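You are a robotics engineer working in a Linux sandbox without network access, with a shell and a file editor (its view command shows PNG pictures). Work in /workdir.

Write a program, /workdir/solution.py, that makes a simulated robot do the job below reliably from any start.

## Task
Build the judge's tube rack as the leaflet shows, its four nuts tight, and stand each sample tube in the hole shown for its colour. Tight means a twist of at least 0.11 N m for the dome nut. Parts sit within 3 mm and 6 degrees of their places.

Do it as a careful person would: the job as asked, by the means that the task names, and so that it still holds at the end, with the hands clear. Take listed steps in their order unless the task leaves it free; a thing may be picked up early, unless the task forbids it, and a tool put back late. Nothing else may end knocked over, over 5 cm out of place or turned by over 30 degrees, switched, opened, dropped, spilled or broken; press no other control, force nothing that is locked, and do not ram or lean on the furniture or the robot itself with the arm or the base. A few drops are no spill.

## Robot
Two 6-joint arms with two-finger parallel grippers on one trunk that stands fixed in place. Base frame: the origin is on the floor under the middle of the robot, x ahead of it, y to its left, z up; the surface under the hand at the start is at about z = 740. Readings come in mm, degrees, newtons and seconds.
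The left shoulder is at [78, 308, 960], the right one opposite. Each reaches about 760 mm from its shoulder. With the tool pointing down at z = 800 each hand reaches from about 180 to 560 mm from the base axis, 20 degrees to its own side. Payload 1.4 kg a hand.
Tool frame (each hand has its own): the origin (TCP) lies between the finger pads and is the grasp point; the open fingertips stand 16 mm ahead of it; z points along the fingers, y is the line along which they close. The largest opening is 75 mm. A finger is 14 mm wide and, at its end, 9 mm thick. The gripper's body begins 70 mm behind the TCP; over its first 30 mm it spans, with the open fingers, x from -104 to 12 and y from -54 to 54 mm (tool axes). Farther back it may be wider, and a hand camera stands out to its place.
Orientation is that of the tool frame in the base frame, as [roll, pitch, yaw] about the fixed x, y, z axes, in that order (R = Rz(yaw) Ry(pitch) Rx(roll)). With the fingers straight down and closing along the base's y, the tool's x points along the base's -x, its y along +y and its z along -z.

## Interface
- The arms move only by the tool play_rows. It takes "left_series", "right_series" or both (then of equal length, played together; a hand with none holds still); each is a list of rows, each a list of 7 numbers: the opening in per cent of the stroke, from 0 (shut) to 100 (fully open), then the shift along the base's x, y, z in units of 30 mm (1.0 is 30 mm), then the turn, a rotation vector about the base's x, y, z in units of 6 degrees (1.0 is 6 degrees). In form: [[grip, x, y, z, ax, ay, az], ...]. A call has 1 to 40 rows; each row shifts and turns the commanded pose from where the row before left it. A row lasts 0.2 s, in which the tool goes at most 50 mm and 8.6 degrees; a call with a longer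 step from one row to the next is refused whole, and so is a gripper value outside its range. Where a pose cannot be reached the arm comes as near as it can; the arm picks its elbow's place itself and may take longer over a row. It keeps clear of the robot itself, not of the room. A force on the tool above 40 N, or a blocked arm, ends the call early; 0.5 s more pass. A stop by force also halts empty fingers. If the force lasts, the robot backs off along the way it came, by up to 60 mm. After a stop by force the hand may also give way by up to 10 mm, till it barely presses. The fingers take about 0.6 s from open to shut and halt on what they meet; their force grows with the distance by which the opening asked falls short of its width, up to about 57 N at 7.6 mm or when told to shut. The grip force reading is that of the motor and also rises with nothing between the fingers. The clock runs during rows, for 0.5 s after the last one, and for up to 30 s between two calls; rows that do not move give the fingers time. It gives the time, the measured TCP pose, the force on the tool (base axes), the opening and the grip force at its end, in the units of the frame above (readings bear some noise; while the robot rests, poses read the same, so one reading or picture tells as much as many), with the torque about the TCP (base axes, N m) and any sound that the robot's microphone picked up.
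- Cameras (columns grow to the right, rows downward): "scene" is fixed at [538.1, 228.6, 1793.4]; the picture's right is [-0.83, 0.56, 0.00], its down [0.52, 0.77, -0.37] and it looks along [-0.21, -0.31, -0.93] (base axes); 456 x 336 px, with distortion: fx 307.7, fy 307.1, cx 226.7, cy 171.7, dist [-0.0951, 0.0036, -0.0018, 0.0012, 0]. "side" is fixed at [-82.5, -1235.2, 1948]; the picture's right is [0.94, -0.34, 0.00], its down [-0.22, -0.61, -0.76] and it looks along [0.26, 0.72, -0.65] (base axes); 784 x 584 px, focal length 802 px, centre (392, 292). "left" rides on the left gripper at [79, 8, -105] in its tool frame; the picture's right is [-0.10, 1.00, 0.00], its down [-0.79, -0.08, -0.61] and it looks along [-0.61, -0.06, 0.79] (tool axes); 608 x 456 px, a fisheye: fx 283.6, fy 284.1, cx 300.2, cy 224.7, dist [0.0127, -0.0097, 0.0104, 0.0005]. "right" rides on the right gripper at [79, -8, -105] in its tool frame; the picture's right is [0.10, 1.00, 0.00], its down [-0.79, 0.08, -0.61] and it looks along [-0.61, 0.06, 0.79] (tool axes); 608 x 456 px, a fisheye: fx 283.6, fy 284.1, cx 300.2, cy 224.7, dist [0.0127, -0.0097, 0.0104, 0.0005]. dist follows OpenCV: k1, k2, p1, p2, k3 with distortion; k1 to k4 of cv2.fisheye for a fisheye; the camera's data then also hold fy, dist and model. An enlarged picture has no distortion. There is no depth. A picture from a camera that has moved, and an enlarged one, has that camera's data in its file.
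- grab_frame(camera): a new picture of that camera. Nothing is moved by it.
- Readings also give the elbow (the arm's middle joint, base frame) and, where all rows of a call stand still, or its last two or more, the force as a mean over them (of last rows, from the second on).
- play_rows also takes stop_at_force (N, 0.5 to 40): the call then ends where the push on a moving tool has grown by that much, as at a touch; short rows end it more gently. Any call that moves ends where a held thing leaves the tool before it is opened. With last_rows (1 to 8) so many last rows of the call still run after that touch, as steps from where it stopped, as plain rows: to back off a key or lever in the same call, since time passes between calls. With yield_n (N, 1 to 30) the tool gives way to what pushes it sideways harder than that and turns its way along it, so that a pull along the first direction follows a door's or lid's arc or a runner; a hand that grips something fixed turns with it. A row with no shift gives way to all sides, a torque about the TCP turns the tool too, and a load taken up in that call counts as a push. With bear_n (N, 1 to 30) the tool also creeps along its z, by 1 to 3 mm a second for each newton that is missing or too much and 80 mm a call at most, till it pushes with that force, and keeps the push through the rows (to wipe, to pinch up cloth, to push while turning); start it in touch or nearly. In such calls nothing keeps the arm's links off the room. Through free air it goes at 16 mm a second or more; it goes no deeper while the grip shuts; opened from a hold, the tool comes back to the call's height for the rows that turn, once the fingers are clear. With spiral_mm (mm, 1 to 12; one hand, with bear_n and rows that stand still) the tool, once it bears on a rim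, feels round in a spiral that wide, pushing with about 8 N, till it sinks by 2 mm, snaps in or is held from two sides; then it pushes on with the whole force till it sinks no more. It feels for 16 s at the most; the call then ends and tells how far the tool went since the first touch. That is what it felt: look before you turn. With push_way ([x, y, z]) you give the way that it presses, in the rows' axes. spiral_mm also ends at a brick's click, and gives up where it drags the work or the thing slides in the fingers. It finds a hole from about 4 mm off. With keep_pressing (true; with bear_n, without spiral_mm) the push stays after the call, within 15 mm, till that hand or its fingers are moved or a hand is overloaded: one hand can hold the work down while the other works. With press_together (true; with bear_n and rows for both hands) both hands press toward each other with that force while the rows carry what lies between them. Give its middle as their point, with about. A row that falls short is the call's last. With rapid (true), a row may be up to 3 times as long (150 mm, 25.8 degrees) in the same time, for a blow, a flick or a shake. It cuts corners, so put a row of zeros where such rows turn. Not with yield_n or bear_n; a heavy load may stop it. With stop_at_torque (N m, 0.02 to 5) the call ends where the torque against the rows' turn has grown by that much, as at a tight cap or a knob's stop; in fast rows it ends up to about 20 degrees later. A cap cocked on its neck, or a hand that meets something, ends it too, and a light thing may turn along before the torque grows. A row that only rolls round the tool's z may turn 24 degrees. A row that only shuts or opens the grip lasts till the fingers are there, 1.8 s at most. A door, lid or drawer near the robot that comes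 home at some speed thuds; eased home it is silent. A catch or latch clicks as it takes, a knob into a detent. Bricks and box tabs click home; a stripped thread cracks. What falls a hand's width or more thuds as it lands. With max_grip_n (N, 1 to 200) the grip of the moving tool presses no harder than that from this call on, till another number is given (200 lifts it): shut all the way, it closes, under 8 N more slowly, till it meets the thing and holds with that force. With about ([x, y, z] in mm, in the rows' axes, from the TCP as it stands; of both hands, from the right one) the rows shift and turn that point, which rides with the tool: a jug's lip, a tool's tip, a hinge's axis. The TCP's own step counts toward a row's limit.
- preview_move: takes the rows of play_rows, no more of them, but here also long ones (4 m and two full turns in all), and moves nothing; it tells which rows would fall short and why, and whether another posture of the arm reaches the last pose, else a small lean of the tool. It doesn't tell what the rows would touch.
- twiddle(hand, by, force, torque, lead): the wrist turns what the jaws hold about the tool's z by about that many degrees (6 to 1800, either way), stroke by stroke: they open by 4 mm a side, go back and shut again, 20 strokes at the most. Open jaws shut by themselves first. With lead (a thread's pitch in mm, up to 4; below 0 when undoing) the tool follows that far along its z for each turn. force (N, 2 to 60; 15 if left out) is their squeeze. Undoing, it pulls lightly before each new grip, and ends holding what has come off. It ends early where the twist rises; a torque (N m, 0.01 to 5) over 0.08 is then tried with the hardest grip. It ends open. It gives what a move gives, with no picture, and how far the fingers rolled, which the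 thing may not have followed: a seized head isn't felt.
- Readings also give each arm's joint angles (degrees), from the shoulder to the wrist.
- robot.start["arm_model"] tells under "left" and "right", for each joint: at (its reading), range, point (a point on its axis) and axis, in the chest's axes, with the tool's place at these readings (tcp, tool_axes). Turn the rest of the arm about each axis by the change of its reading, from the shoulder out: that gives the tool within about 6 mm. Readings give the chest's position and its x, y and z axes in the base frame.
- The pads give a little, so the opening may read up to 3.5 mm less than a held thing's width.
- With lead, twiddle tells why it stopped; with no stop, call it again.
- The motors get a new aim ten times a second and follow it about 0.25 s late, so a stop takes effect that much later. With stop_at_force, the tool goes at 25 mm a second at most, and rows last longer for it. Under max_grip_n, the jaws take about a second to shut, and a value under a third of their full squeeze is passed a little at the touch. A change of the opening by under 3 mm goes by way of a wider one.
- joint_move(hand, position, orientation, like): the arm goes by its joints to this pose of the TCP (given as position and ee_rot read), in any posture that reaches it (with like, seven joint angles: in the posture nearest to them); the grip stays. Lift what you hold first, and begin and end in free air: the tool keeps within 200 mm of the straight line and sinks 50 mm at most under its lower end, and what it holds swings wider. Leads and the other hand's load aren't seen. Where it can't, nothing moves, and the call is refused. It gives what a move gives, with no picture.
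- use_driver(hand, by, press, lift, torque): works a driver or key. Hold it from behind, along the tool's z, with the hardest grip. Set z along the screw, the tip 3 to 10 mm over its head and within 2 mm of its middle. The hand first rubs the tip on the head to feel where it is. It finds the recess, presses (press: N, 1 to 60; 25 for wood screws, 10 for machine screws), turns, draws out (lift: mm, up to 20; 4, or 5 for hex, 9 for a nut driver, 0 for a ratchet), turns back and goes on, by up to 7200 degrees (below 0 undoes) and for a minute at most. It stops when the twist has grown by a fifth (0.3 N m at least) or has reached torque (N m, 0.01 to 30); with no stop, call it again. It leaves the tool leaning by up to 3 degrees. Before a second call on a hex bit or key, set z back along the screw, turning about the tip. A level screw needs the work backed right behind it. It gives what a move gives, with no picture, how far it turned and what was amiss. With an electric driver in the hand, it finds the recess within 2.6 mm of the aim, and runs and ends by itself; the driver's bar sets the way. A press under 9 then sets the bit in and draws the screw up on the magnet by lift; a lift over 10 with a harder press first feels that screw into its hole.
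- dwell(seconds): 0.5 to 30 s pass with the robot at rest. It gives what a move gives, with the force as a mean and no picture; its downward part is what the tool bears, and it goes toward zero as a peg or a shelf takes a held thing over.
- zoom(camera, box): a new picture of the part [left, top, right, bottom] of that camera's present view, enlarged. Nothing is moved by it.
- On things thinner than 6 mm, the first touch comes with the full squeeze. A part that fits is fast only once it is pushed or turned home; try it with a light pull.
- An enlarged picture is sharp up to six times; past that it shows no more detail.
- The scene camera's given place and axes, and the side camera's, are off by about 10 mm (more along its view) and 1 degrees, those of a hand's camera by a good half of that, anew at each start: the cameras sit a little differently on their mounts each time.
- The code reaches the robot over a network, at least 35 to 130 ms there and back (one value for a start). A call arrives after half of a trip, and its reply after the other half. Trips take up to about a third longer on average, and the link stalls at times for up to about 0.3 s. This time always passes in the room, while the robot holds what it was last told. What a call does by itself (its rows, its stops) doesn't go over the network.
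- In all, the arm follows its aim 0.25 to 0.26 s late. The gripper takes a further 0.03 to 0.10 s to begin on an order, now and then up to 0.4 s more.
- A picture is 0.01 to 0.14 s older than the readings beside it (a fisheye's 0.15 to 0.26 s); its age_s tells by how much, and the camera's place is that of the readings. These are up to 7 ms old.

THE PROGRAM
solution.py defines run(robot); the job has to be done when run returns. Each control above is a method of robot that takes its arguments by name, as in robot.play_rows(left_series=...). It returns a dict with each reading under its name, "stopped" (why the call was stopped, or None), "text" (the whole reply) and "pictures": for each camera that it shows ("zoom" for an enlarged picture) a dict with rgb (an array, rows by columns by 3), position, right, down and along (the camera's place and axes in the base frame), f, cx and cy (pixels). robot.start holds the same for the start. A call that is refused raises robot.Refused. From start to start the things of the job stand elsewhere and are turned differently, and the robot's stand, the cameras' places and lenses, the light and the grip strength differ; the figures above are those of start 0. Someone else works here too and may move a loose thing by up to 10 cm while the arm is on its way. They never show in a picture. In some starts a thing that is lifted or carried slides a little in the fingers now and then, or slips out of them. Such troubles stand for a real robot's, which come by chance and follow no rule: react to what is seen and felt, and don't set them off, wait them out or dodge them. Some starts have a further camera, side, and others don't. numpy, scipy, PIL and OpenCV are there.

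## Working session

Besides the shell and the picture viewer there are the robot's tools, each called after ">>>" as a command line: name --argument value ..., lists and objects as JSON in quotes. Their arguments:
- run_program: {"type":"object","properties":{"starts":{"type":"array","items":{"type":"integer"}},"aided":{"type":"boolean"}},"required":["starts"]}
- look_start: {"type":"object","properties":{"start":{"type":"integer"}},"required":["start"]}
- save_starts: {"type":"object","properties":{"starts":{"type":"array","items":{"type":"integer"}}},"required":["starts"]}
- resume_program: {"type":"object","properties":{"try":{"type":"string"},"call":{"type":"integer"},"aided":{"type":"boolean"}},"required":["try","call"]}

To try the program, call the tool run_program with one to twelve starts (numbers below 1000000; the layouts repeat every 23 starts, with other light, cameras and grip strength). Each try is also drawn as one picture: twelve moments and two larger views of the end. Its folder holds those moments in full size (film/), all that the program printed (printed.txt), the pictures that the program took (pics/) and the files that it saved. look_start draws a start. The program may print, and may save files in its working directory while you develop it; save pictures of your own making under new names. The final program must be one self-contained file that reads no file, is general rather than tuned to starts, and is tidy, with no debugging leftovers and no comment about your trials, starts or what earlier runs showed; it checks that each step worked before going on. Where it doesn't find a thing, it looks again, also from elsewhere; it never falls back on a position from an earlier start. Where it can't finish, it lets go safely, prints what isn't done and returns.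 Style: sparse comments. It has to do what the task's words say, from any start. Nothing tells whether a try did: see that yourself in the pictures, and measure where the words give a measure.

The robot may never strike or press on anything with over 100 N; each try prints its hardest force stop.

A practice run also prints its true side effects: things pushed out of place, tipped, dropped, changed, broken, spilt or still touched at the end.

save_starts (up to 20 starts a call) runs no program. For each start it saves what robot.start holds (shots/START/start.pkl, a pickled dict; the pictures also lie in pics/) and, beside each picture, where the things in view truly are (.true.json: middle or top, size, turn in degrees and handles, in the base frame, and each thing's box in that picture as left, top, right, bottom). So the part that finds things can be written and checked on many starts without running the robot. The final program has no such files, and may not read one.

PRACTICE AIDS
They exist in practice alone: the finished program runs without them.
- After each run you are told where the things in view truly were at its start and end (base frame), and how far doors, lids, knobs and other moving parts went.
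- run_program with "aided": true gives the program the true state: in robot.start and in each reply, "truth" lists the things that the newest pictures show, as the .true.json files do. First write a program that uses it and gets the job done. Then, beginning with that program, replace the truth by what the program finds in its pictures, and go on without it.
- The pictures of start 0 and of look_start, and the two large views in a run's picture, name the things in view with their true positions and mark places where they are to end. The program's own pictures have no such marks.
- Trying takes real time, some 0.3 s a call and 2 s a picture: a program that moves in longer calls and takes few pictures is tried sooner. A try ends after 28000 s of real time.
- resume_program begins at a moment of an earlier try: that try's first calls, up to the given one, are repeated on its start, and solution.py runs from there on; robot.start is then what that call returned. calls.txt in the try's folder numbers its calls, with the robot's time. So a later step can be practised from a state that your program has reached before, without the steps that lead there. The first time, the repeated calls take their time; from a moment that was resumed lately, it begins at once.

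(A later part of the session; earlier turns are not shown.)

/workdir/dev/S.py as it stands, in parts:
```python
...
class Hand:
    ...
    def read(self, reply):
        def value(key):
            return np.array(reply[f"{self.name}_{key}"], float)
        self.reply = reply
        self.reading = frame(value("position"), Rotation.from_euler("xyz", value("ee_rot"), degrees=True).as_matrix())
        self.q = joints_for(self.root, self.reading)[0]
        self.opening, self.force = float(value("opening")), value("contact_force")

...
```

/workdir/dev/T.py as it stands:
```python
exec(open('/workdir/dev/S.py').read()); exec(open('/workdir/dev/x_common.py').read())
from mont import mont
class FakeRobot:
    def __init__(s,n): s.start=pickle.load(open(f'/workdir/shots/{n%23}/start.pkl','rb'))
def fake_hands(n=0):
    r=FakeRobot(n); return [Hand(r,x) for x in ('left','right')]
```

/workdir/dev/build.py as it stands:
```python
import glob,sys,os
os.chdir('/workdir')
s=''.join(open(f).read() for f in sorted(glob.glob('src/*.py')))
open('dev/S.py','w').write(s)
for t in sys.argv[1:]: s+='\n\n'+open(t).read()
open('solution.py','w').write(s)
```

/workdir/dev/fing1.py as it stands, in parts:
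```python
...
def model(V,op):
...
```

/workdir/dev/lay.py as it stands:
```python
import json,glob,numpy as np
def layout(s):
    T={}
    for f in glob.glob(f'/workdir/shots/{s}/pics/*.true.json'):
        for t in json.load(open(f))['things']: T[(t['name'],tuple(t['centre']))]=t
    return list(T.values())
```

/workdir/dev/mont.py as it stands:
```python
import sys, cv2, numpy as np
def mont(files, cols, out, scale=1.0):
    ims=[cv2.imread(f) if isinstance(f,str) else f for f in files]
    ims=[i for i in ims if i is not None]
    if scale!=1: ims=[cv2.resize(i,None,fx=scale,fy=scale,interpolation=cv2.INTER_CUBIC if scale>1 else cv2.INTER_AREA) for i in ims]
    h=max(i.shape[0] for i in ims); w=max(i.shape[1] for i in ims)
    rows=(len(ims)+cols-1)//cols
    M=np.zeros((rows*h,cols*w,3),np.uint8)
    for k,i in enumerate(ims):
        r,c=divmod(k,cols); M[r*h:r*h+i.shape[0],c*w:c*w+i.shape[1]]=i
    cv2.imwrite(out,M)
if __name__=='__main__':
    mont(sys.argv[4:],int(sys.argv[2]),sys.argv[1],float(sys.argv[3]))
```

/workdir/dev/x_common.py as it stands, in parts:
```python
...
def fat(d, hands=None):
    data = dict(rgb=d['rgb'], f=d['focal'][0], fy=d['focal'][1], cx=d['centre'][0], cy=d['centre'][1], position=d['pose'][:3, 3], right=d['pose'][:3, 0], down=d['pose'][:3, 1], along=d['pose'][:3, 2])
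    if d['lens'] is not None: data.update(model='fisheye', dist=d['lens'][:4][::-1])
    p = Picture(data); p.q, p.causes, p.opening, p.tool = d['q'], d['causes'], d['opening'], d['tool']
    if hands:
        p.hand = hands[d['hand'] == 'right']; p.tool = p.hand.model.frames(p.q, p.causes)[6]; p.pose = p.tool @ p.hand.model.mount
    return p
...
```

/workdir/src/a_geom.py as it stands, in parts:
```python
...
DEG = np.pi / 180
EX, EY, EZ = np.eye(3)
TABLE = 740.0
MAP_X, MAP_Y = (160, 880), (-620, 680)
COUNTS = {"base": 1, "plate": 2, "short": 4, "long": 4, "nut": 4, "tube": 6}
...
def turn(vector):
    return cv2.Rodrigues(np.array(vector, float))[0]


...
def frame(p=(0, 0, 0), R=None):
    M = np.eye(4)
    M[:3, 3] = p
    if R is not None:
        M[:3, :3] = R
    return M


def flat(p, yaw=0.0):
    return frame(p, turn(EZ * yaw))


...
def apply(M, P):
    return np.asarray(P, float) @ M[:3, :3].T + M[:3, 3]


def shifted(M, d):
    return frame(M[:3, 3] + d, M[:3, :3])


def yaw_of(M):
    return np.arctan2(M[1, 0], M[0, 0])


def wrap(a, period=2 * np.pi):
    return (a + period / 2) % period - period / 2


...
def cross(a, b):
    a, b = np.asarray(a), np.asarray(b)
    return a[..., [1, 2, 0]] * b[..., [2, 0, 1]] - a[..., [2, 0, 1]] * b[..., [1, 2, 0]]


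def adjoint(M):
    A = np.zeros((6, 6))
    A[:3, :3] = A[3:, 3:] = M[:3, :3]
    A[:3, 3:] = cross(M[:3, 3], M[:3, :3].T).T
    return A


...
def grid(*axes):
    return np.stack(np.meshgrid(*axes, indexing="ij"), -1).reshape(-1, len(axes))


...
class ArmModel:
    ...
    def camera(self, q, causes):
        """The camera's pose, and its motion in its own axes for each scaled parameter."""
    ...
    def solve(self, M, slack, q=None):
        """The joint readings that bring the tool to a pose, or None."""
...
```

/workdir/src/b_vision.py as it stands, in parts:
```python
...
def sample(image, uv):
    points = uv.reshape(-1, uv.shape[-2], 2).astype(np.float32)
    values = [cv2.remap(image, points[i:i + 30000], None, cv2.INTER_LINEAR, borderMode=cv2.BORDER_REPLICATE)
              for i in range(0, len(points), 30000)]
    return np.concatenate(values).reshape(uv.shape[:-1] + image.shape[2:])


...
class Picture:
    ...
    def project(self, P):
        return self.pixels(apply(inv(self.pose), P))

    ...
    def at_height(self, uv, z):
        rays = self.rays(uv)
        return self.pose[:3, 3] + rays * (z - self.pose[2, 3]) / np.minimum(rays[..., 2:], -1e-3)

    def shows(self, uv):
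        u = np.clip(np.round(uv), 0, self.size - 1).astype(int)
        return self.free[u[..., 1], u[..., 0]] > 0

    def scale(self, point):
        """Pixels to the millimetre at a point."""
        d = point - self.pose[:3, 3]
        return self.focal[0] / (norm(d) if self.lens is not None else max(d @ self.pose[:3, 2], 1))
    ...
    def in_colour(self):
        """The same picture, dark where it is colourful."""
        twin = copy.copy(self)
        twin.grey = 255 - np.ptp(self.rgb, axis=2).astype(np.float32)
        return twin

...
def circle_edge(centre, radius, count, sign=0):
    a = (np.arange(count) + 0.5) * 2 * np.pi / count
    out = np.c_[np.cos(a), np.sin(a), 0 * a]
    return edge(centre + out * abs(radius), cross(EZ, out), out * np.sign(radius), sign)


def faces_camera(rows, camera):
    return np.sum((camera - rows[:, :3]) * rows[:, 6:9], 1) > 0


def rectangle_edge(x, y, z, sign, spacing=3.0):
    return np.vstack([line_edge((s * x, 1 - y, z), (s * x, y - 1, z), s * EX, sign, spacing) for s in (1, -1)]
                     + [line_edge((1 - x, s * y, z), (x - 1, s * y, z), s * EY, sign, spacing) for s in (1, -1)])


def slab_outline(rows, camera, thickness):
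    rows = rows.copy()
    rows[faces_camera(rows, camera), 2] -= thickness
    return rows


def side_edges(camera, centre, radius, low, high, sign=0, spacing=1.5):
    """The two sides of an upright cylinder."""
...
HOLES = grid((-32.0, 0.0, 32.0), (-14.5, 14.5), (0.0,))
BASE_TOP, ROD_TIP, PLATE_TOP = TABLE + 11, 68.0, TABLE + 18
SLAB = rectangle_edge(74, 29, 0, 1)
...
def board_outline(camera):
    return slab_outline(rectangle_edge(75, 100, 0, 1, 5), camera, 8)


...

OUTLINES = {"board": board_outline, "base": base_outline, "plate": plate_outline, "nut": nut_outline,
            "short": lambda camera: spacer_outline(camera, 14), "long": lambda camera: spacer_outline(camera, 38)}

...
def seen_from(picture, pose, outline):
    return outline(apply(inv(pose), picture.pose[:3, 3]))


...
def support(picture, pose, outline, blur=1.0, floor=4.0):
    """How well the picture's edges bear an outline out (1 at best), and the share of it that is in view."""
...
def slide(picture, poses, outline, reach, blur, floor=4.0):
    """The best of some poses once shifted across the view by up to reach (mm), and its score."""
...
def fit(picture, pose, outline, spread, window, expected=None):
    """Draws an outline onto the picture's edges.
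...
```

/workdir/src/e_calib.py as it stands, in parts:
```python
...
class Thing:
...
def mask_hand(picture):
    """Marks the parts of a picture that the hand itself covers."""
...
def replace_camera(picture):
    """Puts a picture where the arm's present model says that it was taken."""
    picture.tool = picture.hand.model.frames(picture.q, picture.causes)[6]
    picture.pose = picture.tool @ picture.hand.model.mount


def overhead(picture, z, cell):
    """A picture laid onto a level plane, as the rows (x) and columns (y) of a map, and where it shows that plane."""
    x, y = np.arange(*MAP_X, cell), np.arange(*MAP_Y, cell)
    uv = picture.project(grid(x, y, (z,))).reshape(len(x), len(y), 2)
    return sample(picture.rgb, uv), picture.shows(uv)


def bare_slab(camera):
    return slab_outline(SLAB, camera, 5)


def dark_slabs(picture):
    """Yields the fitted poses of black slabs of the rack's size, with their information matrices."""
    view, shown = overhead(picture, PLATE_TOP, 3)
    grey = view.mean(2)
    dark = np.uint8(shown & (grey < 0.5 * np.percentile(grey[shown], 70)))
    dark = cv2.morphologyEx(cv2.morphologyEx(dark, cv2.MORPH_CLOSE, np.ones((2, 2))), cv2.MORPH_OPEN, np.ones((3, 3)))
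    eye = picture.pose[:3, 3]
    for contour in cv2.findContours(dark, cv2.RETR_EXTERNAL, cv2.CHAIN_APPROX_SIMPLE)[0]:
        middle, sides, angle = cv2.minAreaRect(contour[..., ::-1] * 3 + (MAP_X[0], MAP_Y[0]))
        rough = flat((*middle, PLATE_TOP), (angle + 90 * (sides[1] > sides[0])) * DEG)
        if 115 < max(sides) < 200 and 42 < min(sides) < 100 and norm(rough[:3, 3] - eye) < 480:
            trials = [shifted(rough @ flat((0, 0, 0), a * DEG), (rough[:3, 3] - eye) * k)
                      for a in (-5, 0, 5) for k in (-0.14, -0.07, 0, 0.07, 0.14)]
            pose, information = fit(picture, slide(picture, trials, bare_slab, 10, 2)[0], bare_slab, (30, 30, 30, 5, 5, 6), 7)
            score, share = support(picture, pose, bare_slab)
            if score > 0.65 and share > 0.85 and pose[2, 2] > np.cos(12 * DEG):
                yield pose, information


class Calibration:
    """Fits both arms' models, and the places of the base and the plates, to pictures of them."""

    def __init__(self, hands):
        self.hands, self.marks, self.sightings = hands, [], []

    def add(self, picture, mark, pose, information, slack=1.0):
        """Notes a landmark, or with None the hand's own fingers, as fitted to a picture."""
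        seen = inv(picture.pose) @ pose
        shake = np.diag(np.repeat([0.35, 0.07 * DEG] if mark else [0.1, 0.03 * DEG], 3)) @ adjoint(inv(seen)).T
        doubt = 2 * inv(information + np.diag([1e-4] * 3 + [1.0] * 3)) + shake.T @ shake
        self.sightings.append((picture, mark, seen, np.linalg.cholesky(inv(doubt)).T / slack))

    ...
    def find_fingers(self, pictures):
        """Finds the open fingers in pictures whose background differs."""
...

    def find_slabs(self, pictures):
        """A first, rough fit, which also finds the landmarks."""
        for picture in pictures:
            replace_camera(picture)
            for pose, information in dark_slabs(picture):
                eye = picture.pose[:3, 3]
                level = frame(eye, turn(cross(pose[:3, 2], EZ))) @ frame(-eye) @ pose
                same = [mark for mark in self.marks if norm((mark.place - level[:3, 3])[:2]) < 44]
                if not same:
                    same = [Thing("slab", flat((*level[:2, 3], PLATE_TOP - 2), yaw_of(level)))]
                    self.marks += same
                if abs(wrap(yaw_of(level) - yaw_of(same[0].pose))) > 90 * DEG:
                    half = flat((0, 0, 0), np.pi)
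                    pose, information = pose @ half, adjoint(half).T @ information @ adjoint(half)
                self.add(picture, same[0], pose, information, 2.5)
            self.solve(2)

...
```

View /workdir/dev/m.png

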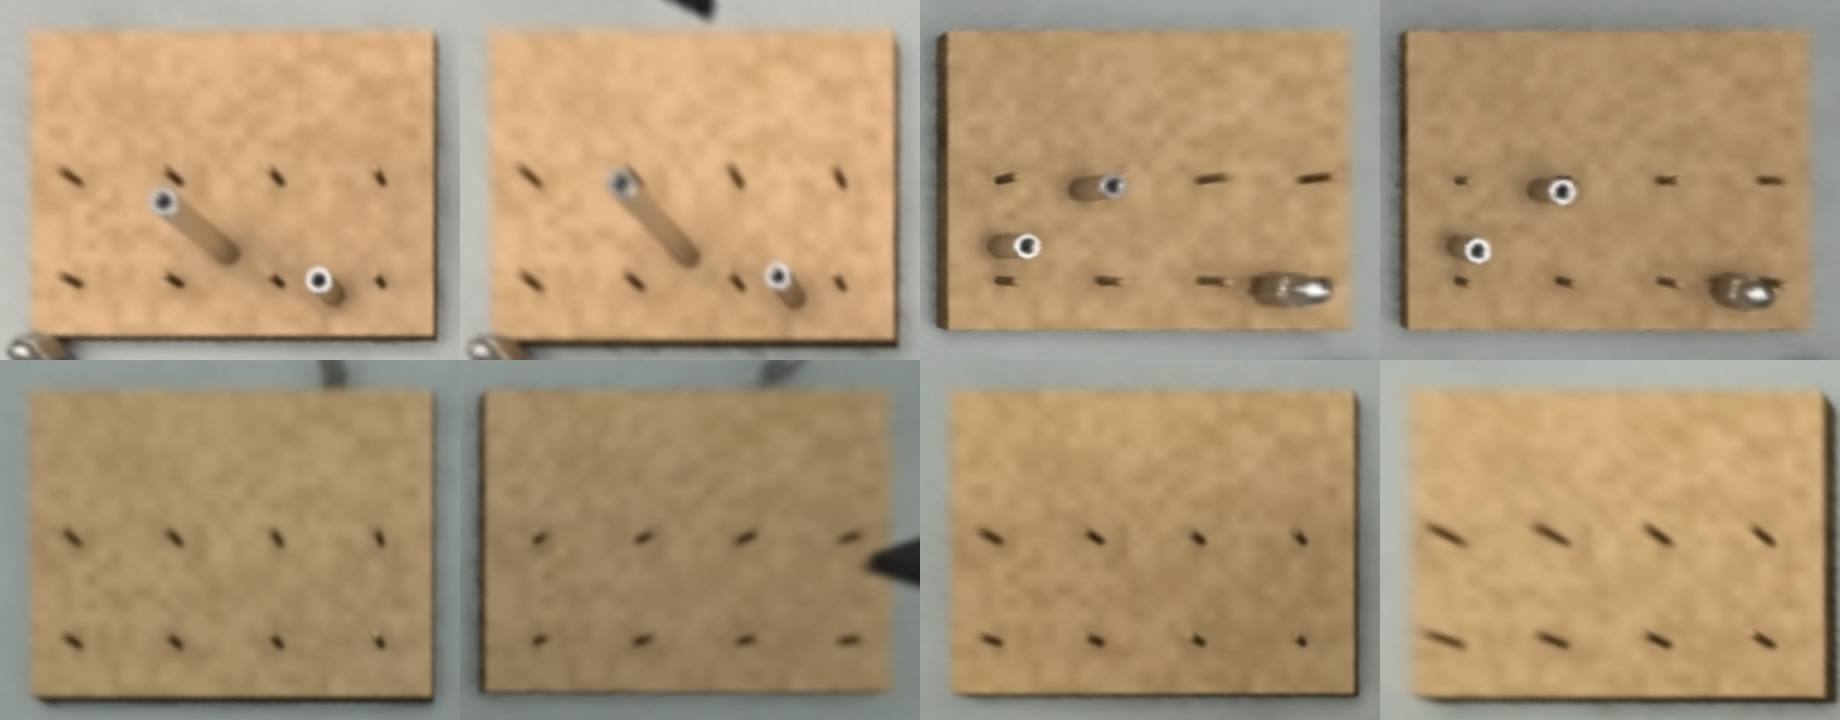

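```bash
cd /workdir
python3 - <<'EOF'
s=open('src/b_vision.py').read()
s=s.replace('''    return slab_outline(rectangle_edge(75, 100, 0, 1, 5), camera, 8)
''','''    return rectangle_edge(75, 100, 0, 1, 5)


def cap_outline(camera):
    rows = [side_edges(camera, np.zeros(3), 8.5, 99, 111, 1)]
    for z, end_shows in ((98, camera[2] < 98), (112, camera[2] > 112)):
        rim = circle_edge(EZ * z, 8.5, 28, 1)
        rows.append(rim[faces_camera(rim, camera) != end_shows])
    return np.vstack(rows)
''')
s=s.replace('"nut": nut_outline,\n','"nut": nut_outline, "tube": cap_outline,\n')
s=s.replace('BASE_TOP, ROD_TIP, PLATE_TOP = TABLE + 11, 68.0, TABLE + 18','PEGS = grid((-50.0, 0.0), (-75.0, -25.0, 25.0, 75.0), (0.0,))\nBOARD_TOP, BASE_TOP, PLATE_TOP, ROD_TIP = TABLE + 8, TABLE + 11, TABLE + 18, 68.0')
open('src/b_vision.py','w').write(s)

s=open('src/e_calib.py').read()
head=s[:s.index('def overhead')]
mid=s[s.index('class Calibration'):s.index('    def find_slabs')]
head=head.replace('''        return self.pose[:3, 3]
''','''        return self.pose[:3, 3]

    @property
    def outline(self):
        return OUTLINES[self.kind]

    def channel(self, picture):
        return picture.in_colour() if self.kind in ("board", "tube") else picture
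''')
new=head+'''def overhead(picture, z, cell):
    """A picture laid onto a level plane as a map (rows along x, columns along y), and where it shows that plane."""
    coarse = grid(np.arange(*MAP_X, 6) + 3, np.arange(*MAP_Y, 6) + 3, (z,)).reshape(np.ptp(MAP_X) // 6, -1, 3)
    uv = np.dstack([picture.project(coarse), norm(coarse - picture.pose[:3, 3], axis=2)]).astype(np.float32)
    uv = cv2.resize(uv, None, fx=6 / cell, fy=6 / cell)
    shown = cv2.remap(picture.free, uv[..., :2], None, cv2.INTER_NEAREST) & (uv[..., 2] < 560)
    return cv2.remap(picture.rgb, uv[..., :2], None, cv2.INTER_LINEAR), shown > 0


def on_map(cells, cell):
    return (np.asarray(cells) + 0.5) * cell + (MAP_X[0], MAP_Y[0])


def table_colour(picture):
    view, shown = overhead(picture, TABLE, 6)
    return np.median(view[shown], 0)


def rectangles(mask, cell, z):
    """Yields the pose (x along the longer side), length and width of each patch of a map."""
    mask = cv2.morphologyEx(cv2.morphologyEx(np.uint8(mask), cv2.MORPH_CLOSE, np.ones((3, 3))), cv2.MORPH_OPEN, np.ones((3, 3)))
    for contour in cv2.findContours(mask, cv2.RETR_EXTERNAL, cv2.CHAIN_APPROX_SIMPLE)[0]:
        middle, sides, angle = cv2.minAreaRect(np.float32(on_map(contour[..., ::-1], cell)))
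        if cv2.contourArea(contour) * cell ** 2 > 0.7 * sides[0] * sides[1]:
            yield flat((*middle, z), (angle + 90 * (sides[1] > sides[0])) * DEG), max(sides), min(sides)


def cork_coloured(view):
    red, green, blue = np.moveaxis(view.astype(np.float32), 2, 0)
    return (red > 1.3 * blue) & (red > green) & (green > 115)


def rough_landmarks(picture):
    """Yields what looks like the cork board or like a black slab of the rack, in a picture whose place is rough."""
    view, shown = overhead(picture, BASE_TOP, 3)
    view = view * 150.0 / table_colour(picture)
    for pose, length, width in rectangles(shown & cork_coloured(view), 3, BOARD_TOP):
        if 160 < length < 270 and 110 < width < 210:
            yield Thing("board", flat(pose[:3, 3], wrap(yaw_of(pose), 90 * DEG)))
    for pose, length, width in rectangles(shown & (view.mean(2) < 80), 3, PLATE_TOP - 2):
        if 115 < length < 200 and 42 < width < 100:
            yield Thing("slab", pose)


'''+mid+'''    def rough_fit(self, picture):
        """Adds what one picture shows, to landmarks that are known or new."""
        replace_camera(picture)
        eye = picture.pose[:3, 3]
        for rough in rough_landmarks(picture):
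            view = rough.channel(picture)
            trials = [shifted(rough.pose @ flat((0, 0, 0), a * DEG), (rough.place - eye) * k)
                      for a in (-5, 0, 5) for k in (-0.14, -0.07, 0, 0.07, 0.14)]
            pose = slide(view, trials, rough.outline, 12, 2)[0]
            for window in (12, 5):
                pose, information = fit(view, pose, rough.outline, (30, 30, 30, 5, 5, 6), window)
            score, share = support(view, pose, rough.outline)
            level = frame(eye, turn(cross(pose[:3, 2], EZ))) @ frame(-eye) @ pose
            if score < 0.7 or share < 0.8 or pose[2, 2] < np.cos(11 * DEG) or abs(level[2, 3] - rough.place[2]) > 30:
                continue
            rough.pose = flat((*level[:2, 3], rough.place[2]), yaw_of(level))
            mark = next((m for m in self.marks if m.kind == rough.kind
                         and norm(m.place - rough.place) < (44 if m.kind == "slab" else 120)), rough)
            if mark is rough:
                self.marks.append(mark)
            half = flat((0, 0, 0), np.pi * (mark.pose[:3, 0] @ pose[:3, 0] < 0))
            self.add(picture, mark, pose @ half, adjoint(half).T @ information @ adjoint(half), 3 if mark.kind == "slab" else 1.5)
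        self.solve(2)

    def begin(self, pictures):
        for hand in self.hands:
            self.find_fingers([p for p in pictures if p.hand is hand])
        self.solve(3)
        for picture in pictures:
            replace_camera(picture)
            mask_hand(picture)
        for picture in sorted(pictures, key=lambda p: p.pose[2, 2]):
            self.rough_fit(picture)
        self.settle(pictures)

    def settle(self, pictures):
        self.solve(4)
        for picture in pictures:
            replace_camera(picture)

    def refine(self, pictures, marks, reach):
        """Fits anew to all that the pictures show of these landmarks, which are off by up to reach."""
        self.marks, self.sightings = list(marks), [s for s in self.sightings if s[1] is None]
        for picture in pictures:
            channels = {}
            for mark in marks:
                rows = seen_from(picture, mark.pose, mark.outline)
                if norm(mark.place - picture.pose[:3, 3]) > 500 or \\
                        picture.shows(picture.project(apply(mark.pose, rows[:, :3]))).mean() < (0.5 if mark.kind == "board" else 0.8):
                    continue
                view = channels.setdefault(mark.kind, None) or mark.channel(picture)
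                channels[mark.kind] = view
                pose = slide(view, [mark.pose], mark.outline, reach, 1.2)[0]
                pose, information = fit(view, pose, mark.outline, (reach, reach, reach, 1.5, 1.5, 2), 3)
                if support(view, pose, mark.outline)[0] > 0.5:
                    self.add(picture, mark, pose, information)
        self.settle(pictures)
'''
open('src/e_calib.py','w').write(new)
s=open('src/b_vision.py').read()
s=s.replace('''"tube": cap_outline,
''','''"tube": cap_outline,
            "slab": lambda camera: slab_outline(SLAB, camera, 5),
''')
open('src/b_vision.py','w').write(s)
s=open('src/a_geom.py').read()
s=s.replace('(160, 880), (-620, 680)','(160, 880), (-620, 682)')
open('src/a_geom.py','w').write(s)
EOF
cat > src/f_find.py <<'EOF'


# ---------------------------------------------------------------- finding things

CELL = 1.5
HUES = {"red": 0, "yellow": 50, "green": 112, "blue": 222}


def mosaic(pictures, z):
    """The median of the pictures on a level plane, with the table at a grey of 150, and how many show each spot."""
    layers, count = [], 0
    for picture in pictures:
        view, shown = overhead(picture, z, CELL)
        view = cv2.multiply(view, (*150 / table_colour(picture), 0))
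        view[~shown] = 255
        layers.append(view)
        count = count + shown
    layers = np.array(layers)
    layers.sort(0, kind="stable")
    return np.take_along_axis(layers, np.maximum(count - 1, 0)[None, ..., None] // 2, 0)[0] * (count > 0)[..., None], count


def map_values(view, points):
    return sample(view, ((np.asarray(points)[None, :, :2] - (MAP_X[0], MAP_Y[0])) / CELL - 0.5)[..., ::-1])[0]


def peaks(score, least, distance):
    """Yields the places of a map's peaks, the highest first."""
    score = score.copy()
    while score.max() > least:
        i, j = np.unravel_index(score.argmax(), score.shape)
        yield on_map((i, j), CELL), score[i, j]
        cv2.circle(score, (int(j), int(i)), round(distance / CELL), float(least), -1)


def find_board(view):
    for pose, length, width in rectangles(cork_coloured(view), CELL, BOARD_TOP):
        if abs(length - 200) < 25 and abs(width - 150) < 25:
            return [Thing("board", flat(pose[:3, 3], wrap(yaw_of(pose) + 90 * DEG, np.pi)))]
    return []


def find_slabs(view, count):
    """The base, known by its white label, and the plates."""
    dark = np.clip((110 - view.max(2).astype(np.float32)) / 50, 0, 1) * (count > 1)
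    offsets = grid(*[np.arange(-60, 61) * CELL] * 2, (0,))
    angles, scores = np.arange(0, 180, 5) * DEG, []
    for angle in angles:
        x, y, _ = abs(offsets @ turn(EZ * angle)).T
        inside, around = (x < 72) & (y < 27), (x < 88) & (y < 43) & ((x > 78) | (y > 33))
        scores.append(cv2.filter2D(dark, -1, np.float32(inside / inside.sum() - around / around.sum()).reshape(121, 121)))
    best, slabs = np.argmax(scores, 0).astype(np.float32), []
    for place, _ in peaks(np.max(scores, 0), 0.5, 50):
        pose = flat((*place, BASE_TOP), angles[round(best[tuple(np.int32((place - on_map((0, 0), CELL)) / CELL))])])
        label = grid(np.arange(-26, 27, 2), np.arange(-41, -31), (0,))
        whites = [np.percentile(map_values(view, apply(pose, label * s)).min(1), 60) for s in (1, -1)]
        slabs.append((max(whites), pose @ flat((0, 0, 0), np.pi * np.argmax(whites))))
    return [Thing("base", pose) if white > 165 else Thing("plate", shifted(pose, EZ * (PLATE_TOP - BASE_TOP)))
            for white, pose in slabs]


def colour_maps(view):
    """For each cap colour, how surely each pixel has it."""
    hue, saturation, value = np.moveaxis(cv2.cvtColor(view.astype(np.float32), cv2.COLOR_RGB2HSV), 2, 0)
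    strong = np.clip((saturation - 0.4) / 0.2, 0, 1) * (value > 45)
    return {name: strong * (abs(wrap(hue - HUES[name], 360)) < (10 if name == "yellow" else 15 if name == "red" else 35))
            for name in HUES}


def find_tubes(view, top):
    tubes = []
    for colour, likeness in colour_maps(view).items():
        score = cv2.GaussianBlur(likeness, (0, 0), 3.5 / CELL) - cv2.GaussianBlur(likeness, (0, 0), 14 / CELL)
        for place, strength in peaks(score, 0.3, 20):
            tubes.append(Thing("tube", frame((*place, top - 112))))
            tubes[-1].colour, tubes[-1].strength = colour, strength
    return tubes
EOF
python3 dev/build.py; cd dev; cat > t_boot.py <<'EOF'
from T import *
from lay import layout
import sys,glob
for n in map(int,sys.argv[1:]):
    hands=fake_hands(); pics=[fat(d,hands) for d in pickle.load(open(glob.glob(f'../runs/019_start{n}/log.pkl')[0],'rb'))]
    t0=time.time(); cal=Calibration(hands); cal.begin(pics); t1=time.time()
    print(n,[(m.kind[0],*[sum(s[1] is m and s[0].hand is h for s in cal.sightings) for h in hands]) for m in cal.marks],np.percentile(cal.misfits,(50,90,100)).round(1))
    view,count=mosaic(pics,750); marks=find_board(view)+find_slabs(view,count); t2=time.time()
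    cal.refine(pics,marks,10); t3=time.time()
    tubes=find_tubes(mosaic(pics,856)[0],858)
    T=[t for t in layout(n%23) if 'plate' in t['name'] or 'base' in t['name']]
    out=[]
    for m in cal.marks:
        if m.kind=='board': out.append('board'); continue
        t=min(T,key=lambda t:norm(m.place[:2]-t['centre'][:2])); c=np.array(t['centre'][:2])+(7*turn(EZ*t['yaw']*DEG)[:2,1] if 'base' in t['name'] else 0)
        out.append('%s/%s %.0f,%.0f,%.1f'%(m.kind[0],t['name'][-4],*(m.place[:2]-c),wrap(yaw_of(m.pose)-t['yaw']*DEG,np.pi*(1+(m.kind=='base')))/DEG))
    print('   t',np.diff([t0,t1,t2,t3]).round(1),out,[sum(s[0].hand is h for s in cal.sightings) for h in hands],np.percentile(cal.misfits,(50,90,100)).round(1),[norm(h.model.scaled).round(1).item() for h in hands])
    print('   ',[(t.colour[0],round(float(t.strength),2)) for t in tubes])
    pickle.dump(dict(scaled=[h.model.scaled for h in hands],marks=[(m.kind,m.pose) for m in cal.marks]),open(f'cal{n}.pkl','wb'))
    cv2.imwrite(f'mos{n}.png',mosaic(pics,741)[0][::-1,::-1,::-1][40:-30,40:-200])
EOF
cat > par.sh <<'EOF'
export OMP_NUM_THREADS=1 OPENBLAS_NUM_THREADS=1; (python3 $1 23 26 27 28 30 35 > o1.txt 2>&1 &  python3 $1 36 37 38 40 42 45 > o2.txt 2>&1; wait); cat o1.txt o2.txt
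EOF
bash par.sh t_boot.py
```

```text
23 [('s', 0, 1), ('b', 6, 6), ('s', 2, 1), ('s', 1, 1), ('s', 4, 3)] [1.4 3.6 7. ]
   t [3.1 2.1 3.2] ['board', 'b/b 9,-2,0.5', 'p/l 11,-2,0.5', 'p/l 12,-1,0.6', 'p/l 201,-2,14.0', 'p/b 33,36,1.0', 'p/b -24,-45,1.0', 'p/l -45,-46,-86.0', 'p/l -31,49,89.0', 'p/b -147,-69,6.0'] [24, 19] [2.  3.9 8.9] [5.6, 4.7]
    [('r', 0.71), ('y', 0.76), ('g', 0.7), ('g', 0.68), ('g', 0.51), ('b', 0.74), ('b', 0.71), ('b', 0.36)]
26 [('s', 2, 5), ('s', 2, 4), ('s', 5, 2), ('b', 6, 5)] [1.3 1.9 2.5]
   t [3.8 2.  3.3] ['board', 'b/b 13,11,1.6', 'p/l 10,16,2.1', 'p/l 12,19,2.1', 'p/l 199,-20,2.0', 'p/b -39,12,1.0', 'p/b -3,-141,81.0', 'p/l -34,67,-88.0', 'p/l -34,-31,-88.0'] [24, 31] [2.1 3.4 6. ] [5.5, 5.3]
    [('r', 0.72), ('y', 0.72), ('g', 0.72), ('g', 0.69), ('b', 0.75), ('b', 0.71)]
27 [('s', 2, 4), ('s', 6, 2), ('b', 4, 4), ('s', 3, 2), ('s', 0, 1)] [1.3 3.8 5.9]
   t [3.4 2.6 2. ] ['board', 'p/l 5,-7,-0.2', 'b/b 3,-5,-0.8', 'p/l 6,-8,-0.2', 'p/b -282,43,-6.0', 'p/l 175,-173,-89.0', 'p/b -282,-8,-6.0'] [22, 23] [2.1 3.8 6.3] [4.1, 5.4]
    [('r', 0.68), ('y', 0.69), ('y', 0.52), ('g', 0.65), ('g', 0.63), ('b', 0.69), ('b', 0.65), ('b', 0.46), ('b', 0.38)]
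28 [('s', 5, 1), ('b', 4, 5), ('s', 0, 1), ('s', 1, 2), ('s', 0, 1)] [ 1.   1.6 11.3]
   t [2.8 2.1 1.8] ['board', 'b/b -8,-2,-0.0', 'p/l -6,-1,0.0', 'p/l -6,-1,0.1', 'p/b -245,-21,-85.0', 'p/b -143,-267,-85.0', 'p/b -141,-316,-85.0'] [19, 21] [1.6 3.6 7.1] [5.0, 5.1]
    [('r', 0.75), ('r', 0.38), ('y', 0.74), ('y', 0.63), ('y', 0.35), ('g', 0.69), ('g', 0.62), ('b', 0.76), ('b', 0.74)]
30 [('s', 4, 8), ('s', 4, 1), ('b', 6, 5), ('s', 3, 4)] [1.3 2.2 5.2]
   t [3.9 2.3 3.6] ['board', 'b/b 7,14,1.0', 'p/l 2,10,1.7', 'p/l 2,12,1.7', 'p/l -53,48,-89.0', 'p/b 4,-38,1.0', 'p/l -35,-46,-89.0', 'p/l -265,-136,1.0', 'p/b 1,61,6.0', 'p/l -232,-295,36.0'] [21, 20] [1.6 2.5 4.8] [5.2, 5.0]
    [('r', 0.72), ('y', 0.72), ('g', 0.65), ('g', 0.65), ('b', 0.76), ('b', 0.7)]
35 [('s', 0, 1), ('s', 6, 3), ('b', 3, 5), ('s', 1, 0), ('s', 1, 0), ('s', 0, 1)] [1.1 2.2 6.8]
   t [3.1 2.2 1.8] ['board', 'b/b 16,4,0.1', 'p/l 19,5,1.3', 'p/l 21,6,1.3', 'p/b -322,-49,-35.0', 'p/b -322,4,-15.0'] [20, 21] [2.2 3.5 4.2] [4.9, 4.6]
    [('r', 0.71), ('r', 0.55), ('y', 0.75), ('g', 0.66), ('g', 0.61), ('g', 0.5), ('b', 0.77), ('b', 0.71)]
36 [('s', 6, 4), ('b', 5, 4), ('s', 1, 1), ('s', 3, 3), ('s', 3, 0)] [1.2 2.  5.5]
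   t [3.4 2.  2.6] ['board', 'b/b -4,1,0.3', 'p/l -4,4,0.6', 'p/l -4,4,0.8', 'p/b -249,-35,61.0', 'p/l 198,-102,-13.0', 'p/l -397,460,-83.0', 'p/b -145,-310,61.0', 'p/l 35,-49,-88.0', 'p/l 46,43,87.0'] [20, 18] [2.  3.7 7.2] [4.3, 4.7]
    [('r', 0.69), ('r', 0.35), ('r', 0.31), ('y', 0.75), ('g', 0.73), ('g', 0.7), ('b', 0.76), ('b', 0.72)]
37 [('b', 6, 6), ('s', 2, 1), ('s', 1, 0), ('s', 1, 0)] [1.2 2.5 3.4]
   t [3.1 2.1 2.8] ['board', 'p/l 4,8,1.3', 'p/l 3,6,1.3', 'b/b 7,7,0.4', 'p/l -273,389,17.0', 'p/b 185,92,-52.0', 'p/l 28,-52,-88.0', 'p/l -267,183,22.0', 'p/l 54,36,-88.0', 'p/l -270,236,2.0'] [18, 19] [2.3 3.4 7.7] [5.9, 5.0]
    [('r', 0.73), ('y', 0.74), ('g', 0.69), ('g', 0.67), ('g', 0.44), ('b', 0.74), ('b', 0.74)]
38 [('s', 4, 3), ('s', 2, 2), ('b', 6, 5), ('s', 1, 1), ('s', 0, 1)] [1.4 1.9 2.4]
   t [3.1 2.5 3.4] ['board', 'p/l 4,6,0.5', 'b/b 6,6,0.8', 'p/l 5,7,0.5', 'p/b -189,10,67.0', 'p/l 223,32,4.0', 'p/b -191,60,62.0', 'p/l -41,-34,-86.0', 'p/l -37,58,89.0', 'p/b -186,-39,67.0'] [20, 18] [2.2 3.7 4.2] [5.7, 4.1]
    [('r', 0.72), ('r', 0.33), ('y', 0.69), ('y', 0.52), ('y', 0.34), ('y', 0.32), ('g', 0.65), ('g', 0.61), ('b', 0.71), ('b', 0.7)]
40 [('s', 3, 1), ('b', 6, 5), ('s', 4, 5), ('s', 1, 0)] [1.2 1.9 2. ]
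   t [2.9 2.2 3.7] ['board', 'b/b -5,-6,-1.1', 'p/l -2,-10,-1.3', 'p/l -3,-12,-1.3', 'p/l 230,-149,3.0', 'b/l 260,-196,103.0', 'p/b -24,-57,-5.0', 'p/l 27,-69,88.0', 'p/l 51,21,88.0'] [22, 21] [2.3 3.7 4.8] [5.3, 6.1]
    [('r', 0.74), ('y', 0.69), ('y', 0.54), ('g', 0.7), ('g', 0.7), ('b', 0.77), ('b', 0.74)]
42 [('b', 5, 3), ('s', 6, 6), ('s', 3, 4), ('s', 2, 2), ('s', 1, 2)] [1.4 2.9 4.1]
   t [4.  2.3 3.7] ['board', 'b/b 3,-4,-1.5', 'p/l 7,-7,-1.3', 'p/l 10,-9,-1.2', 'p/l 157,-70,-31.0', 'p/b 8,-52,-2.0', 'p/l -324,379,-16.0', 'p/b -1,47,-2.0', 'p/b -124,-193,-2.0', 'p/l -324,328,-16.0', 'p/b 144,-66,-27.0'] [23, 22] [2.5 3.9 7. ] [5.2, 4.9]
    [('r', 0.72), ('y', 0.68), ('y', 0.54), ('g', 0.71), ('g', 0.7), ('b', 0.74), ('b', 0.74)]
45 [('b', 6, 5), ('s', 3, 3), ('s', 3, 6), ('s', 3, 2), ('s', 0, 1)] [1.1 3.3 6.3]
   t [3.8 2.3 4.1] ['board', 'b/b -8,5,0.3', 'p/l -8,5,0.4', 'p/l -9,6,0.7', 'b/b 202,43,-106.0', 'p/l -359,444,-90.0', 'p/l 35,49,-90.0', 'p/l -359,-162,0.0', 'p/b 34,19,4.0', 'p/l 35,-42,-90.0', 'p/b -413,-155,74.0', 'p/b -62,-9,-1.0'] [21, 18] [2.2 3.5 4.5] [5.5, 5.9]
    [('r', 0.71), ('y', 0.74), ('g', 0.7), ('g', 0.7), ('b', 0.75), ('b', 0.72)]
```

```bash
cd /workdir/dev; python3 mont.py m.png 3 1 mos{23,27,30,36,38,40}.png
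```

```text
(no output)
```

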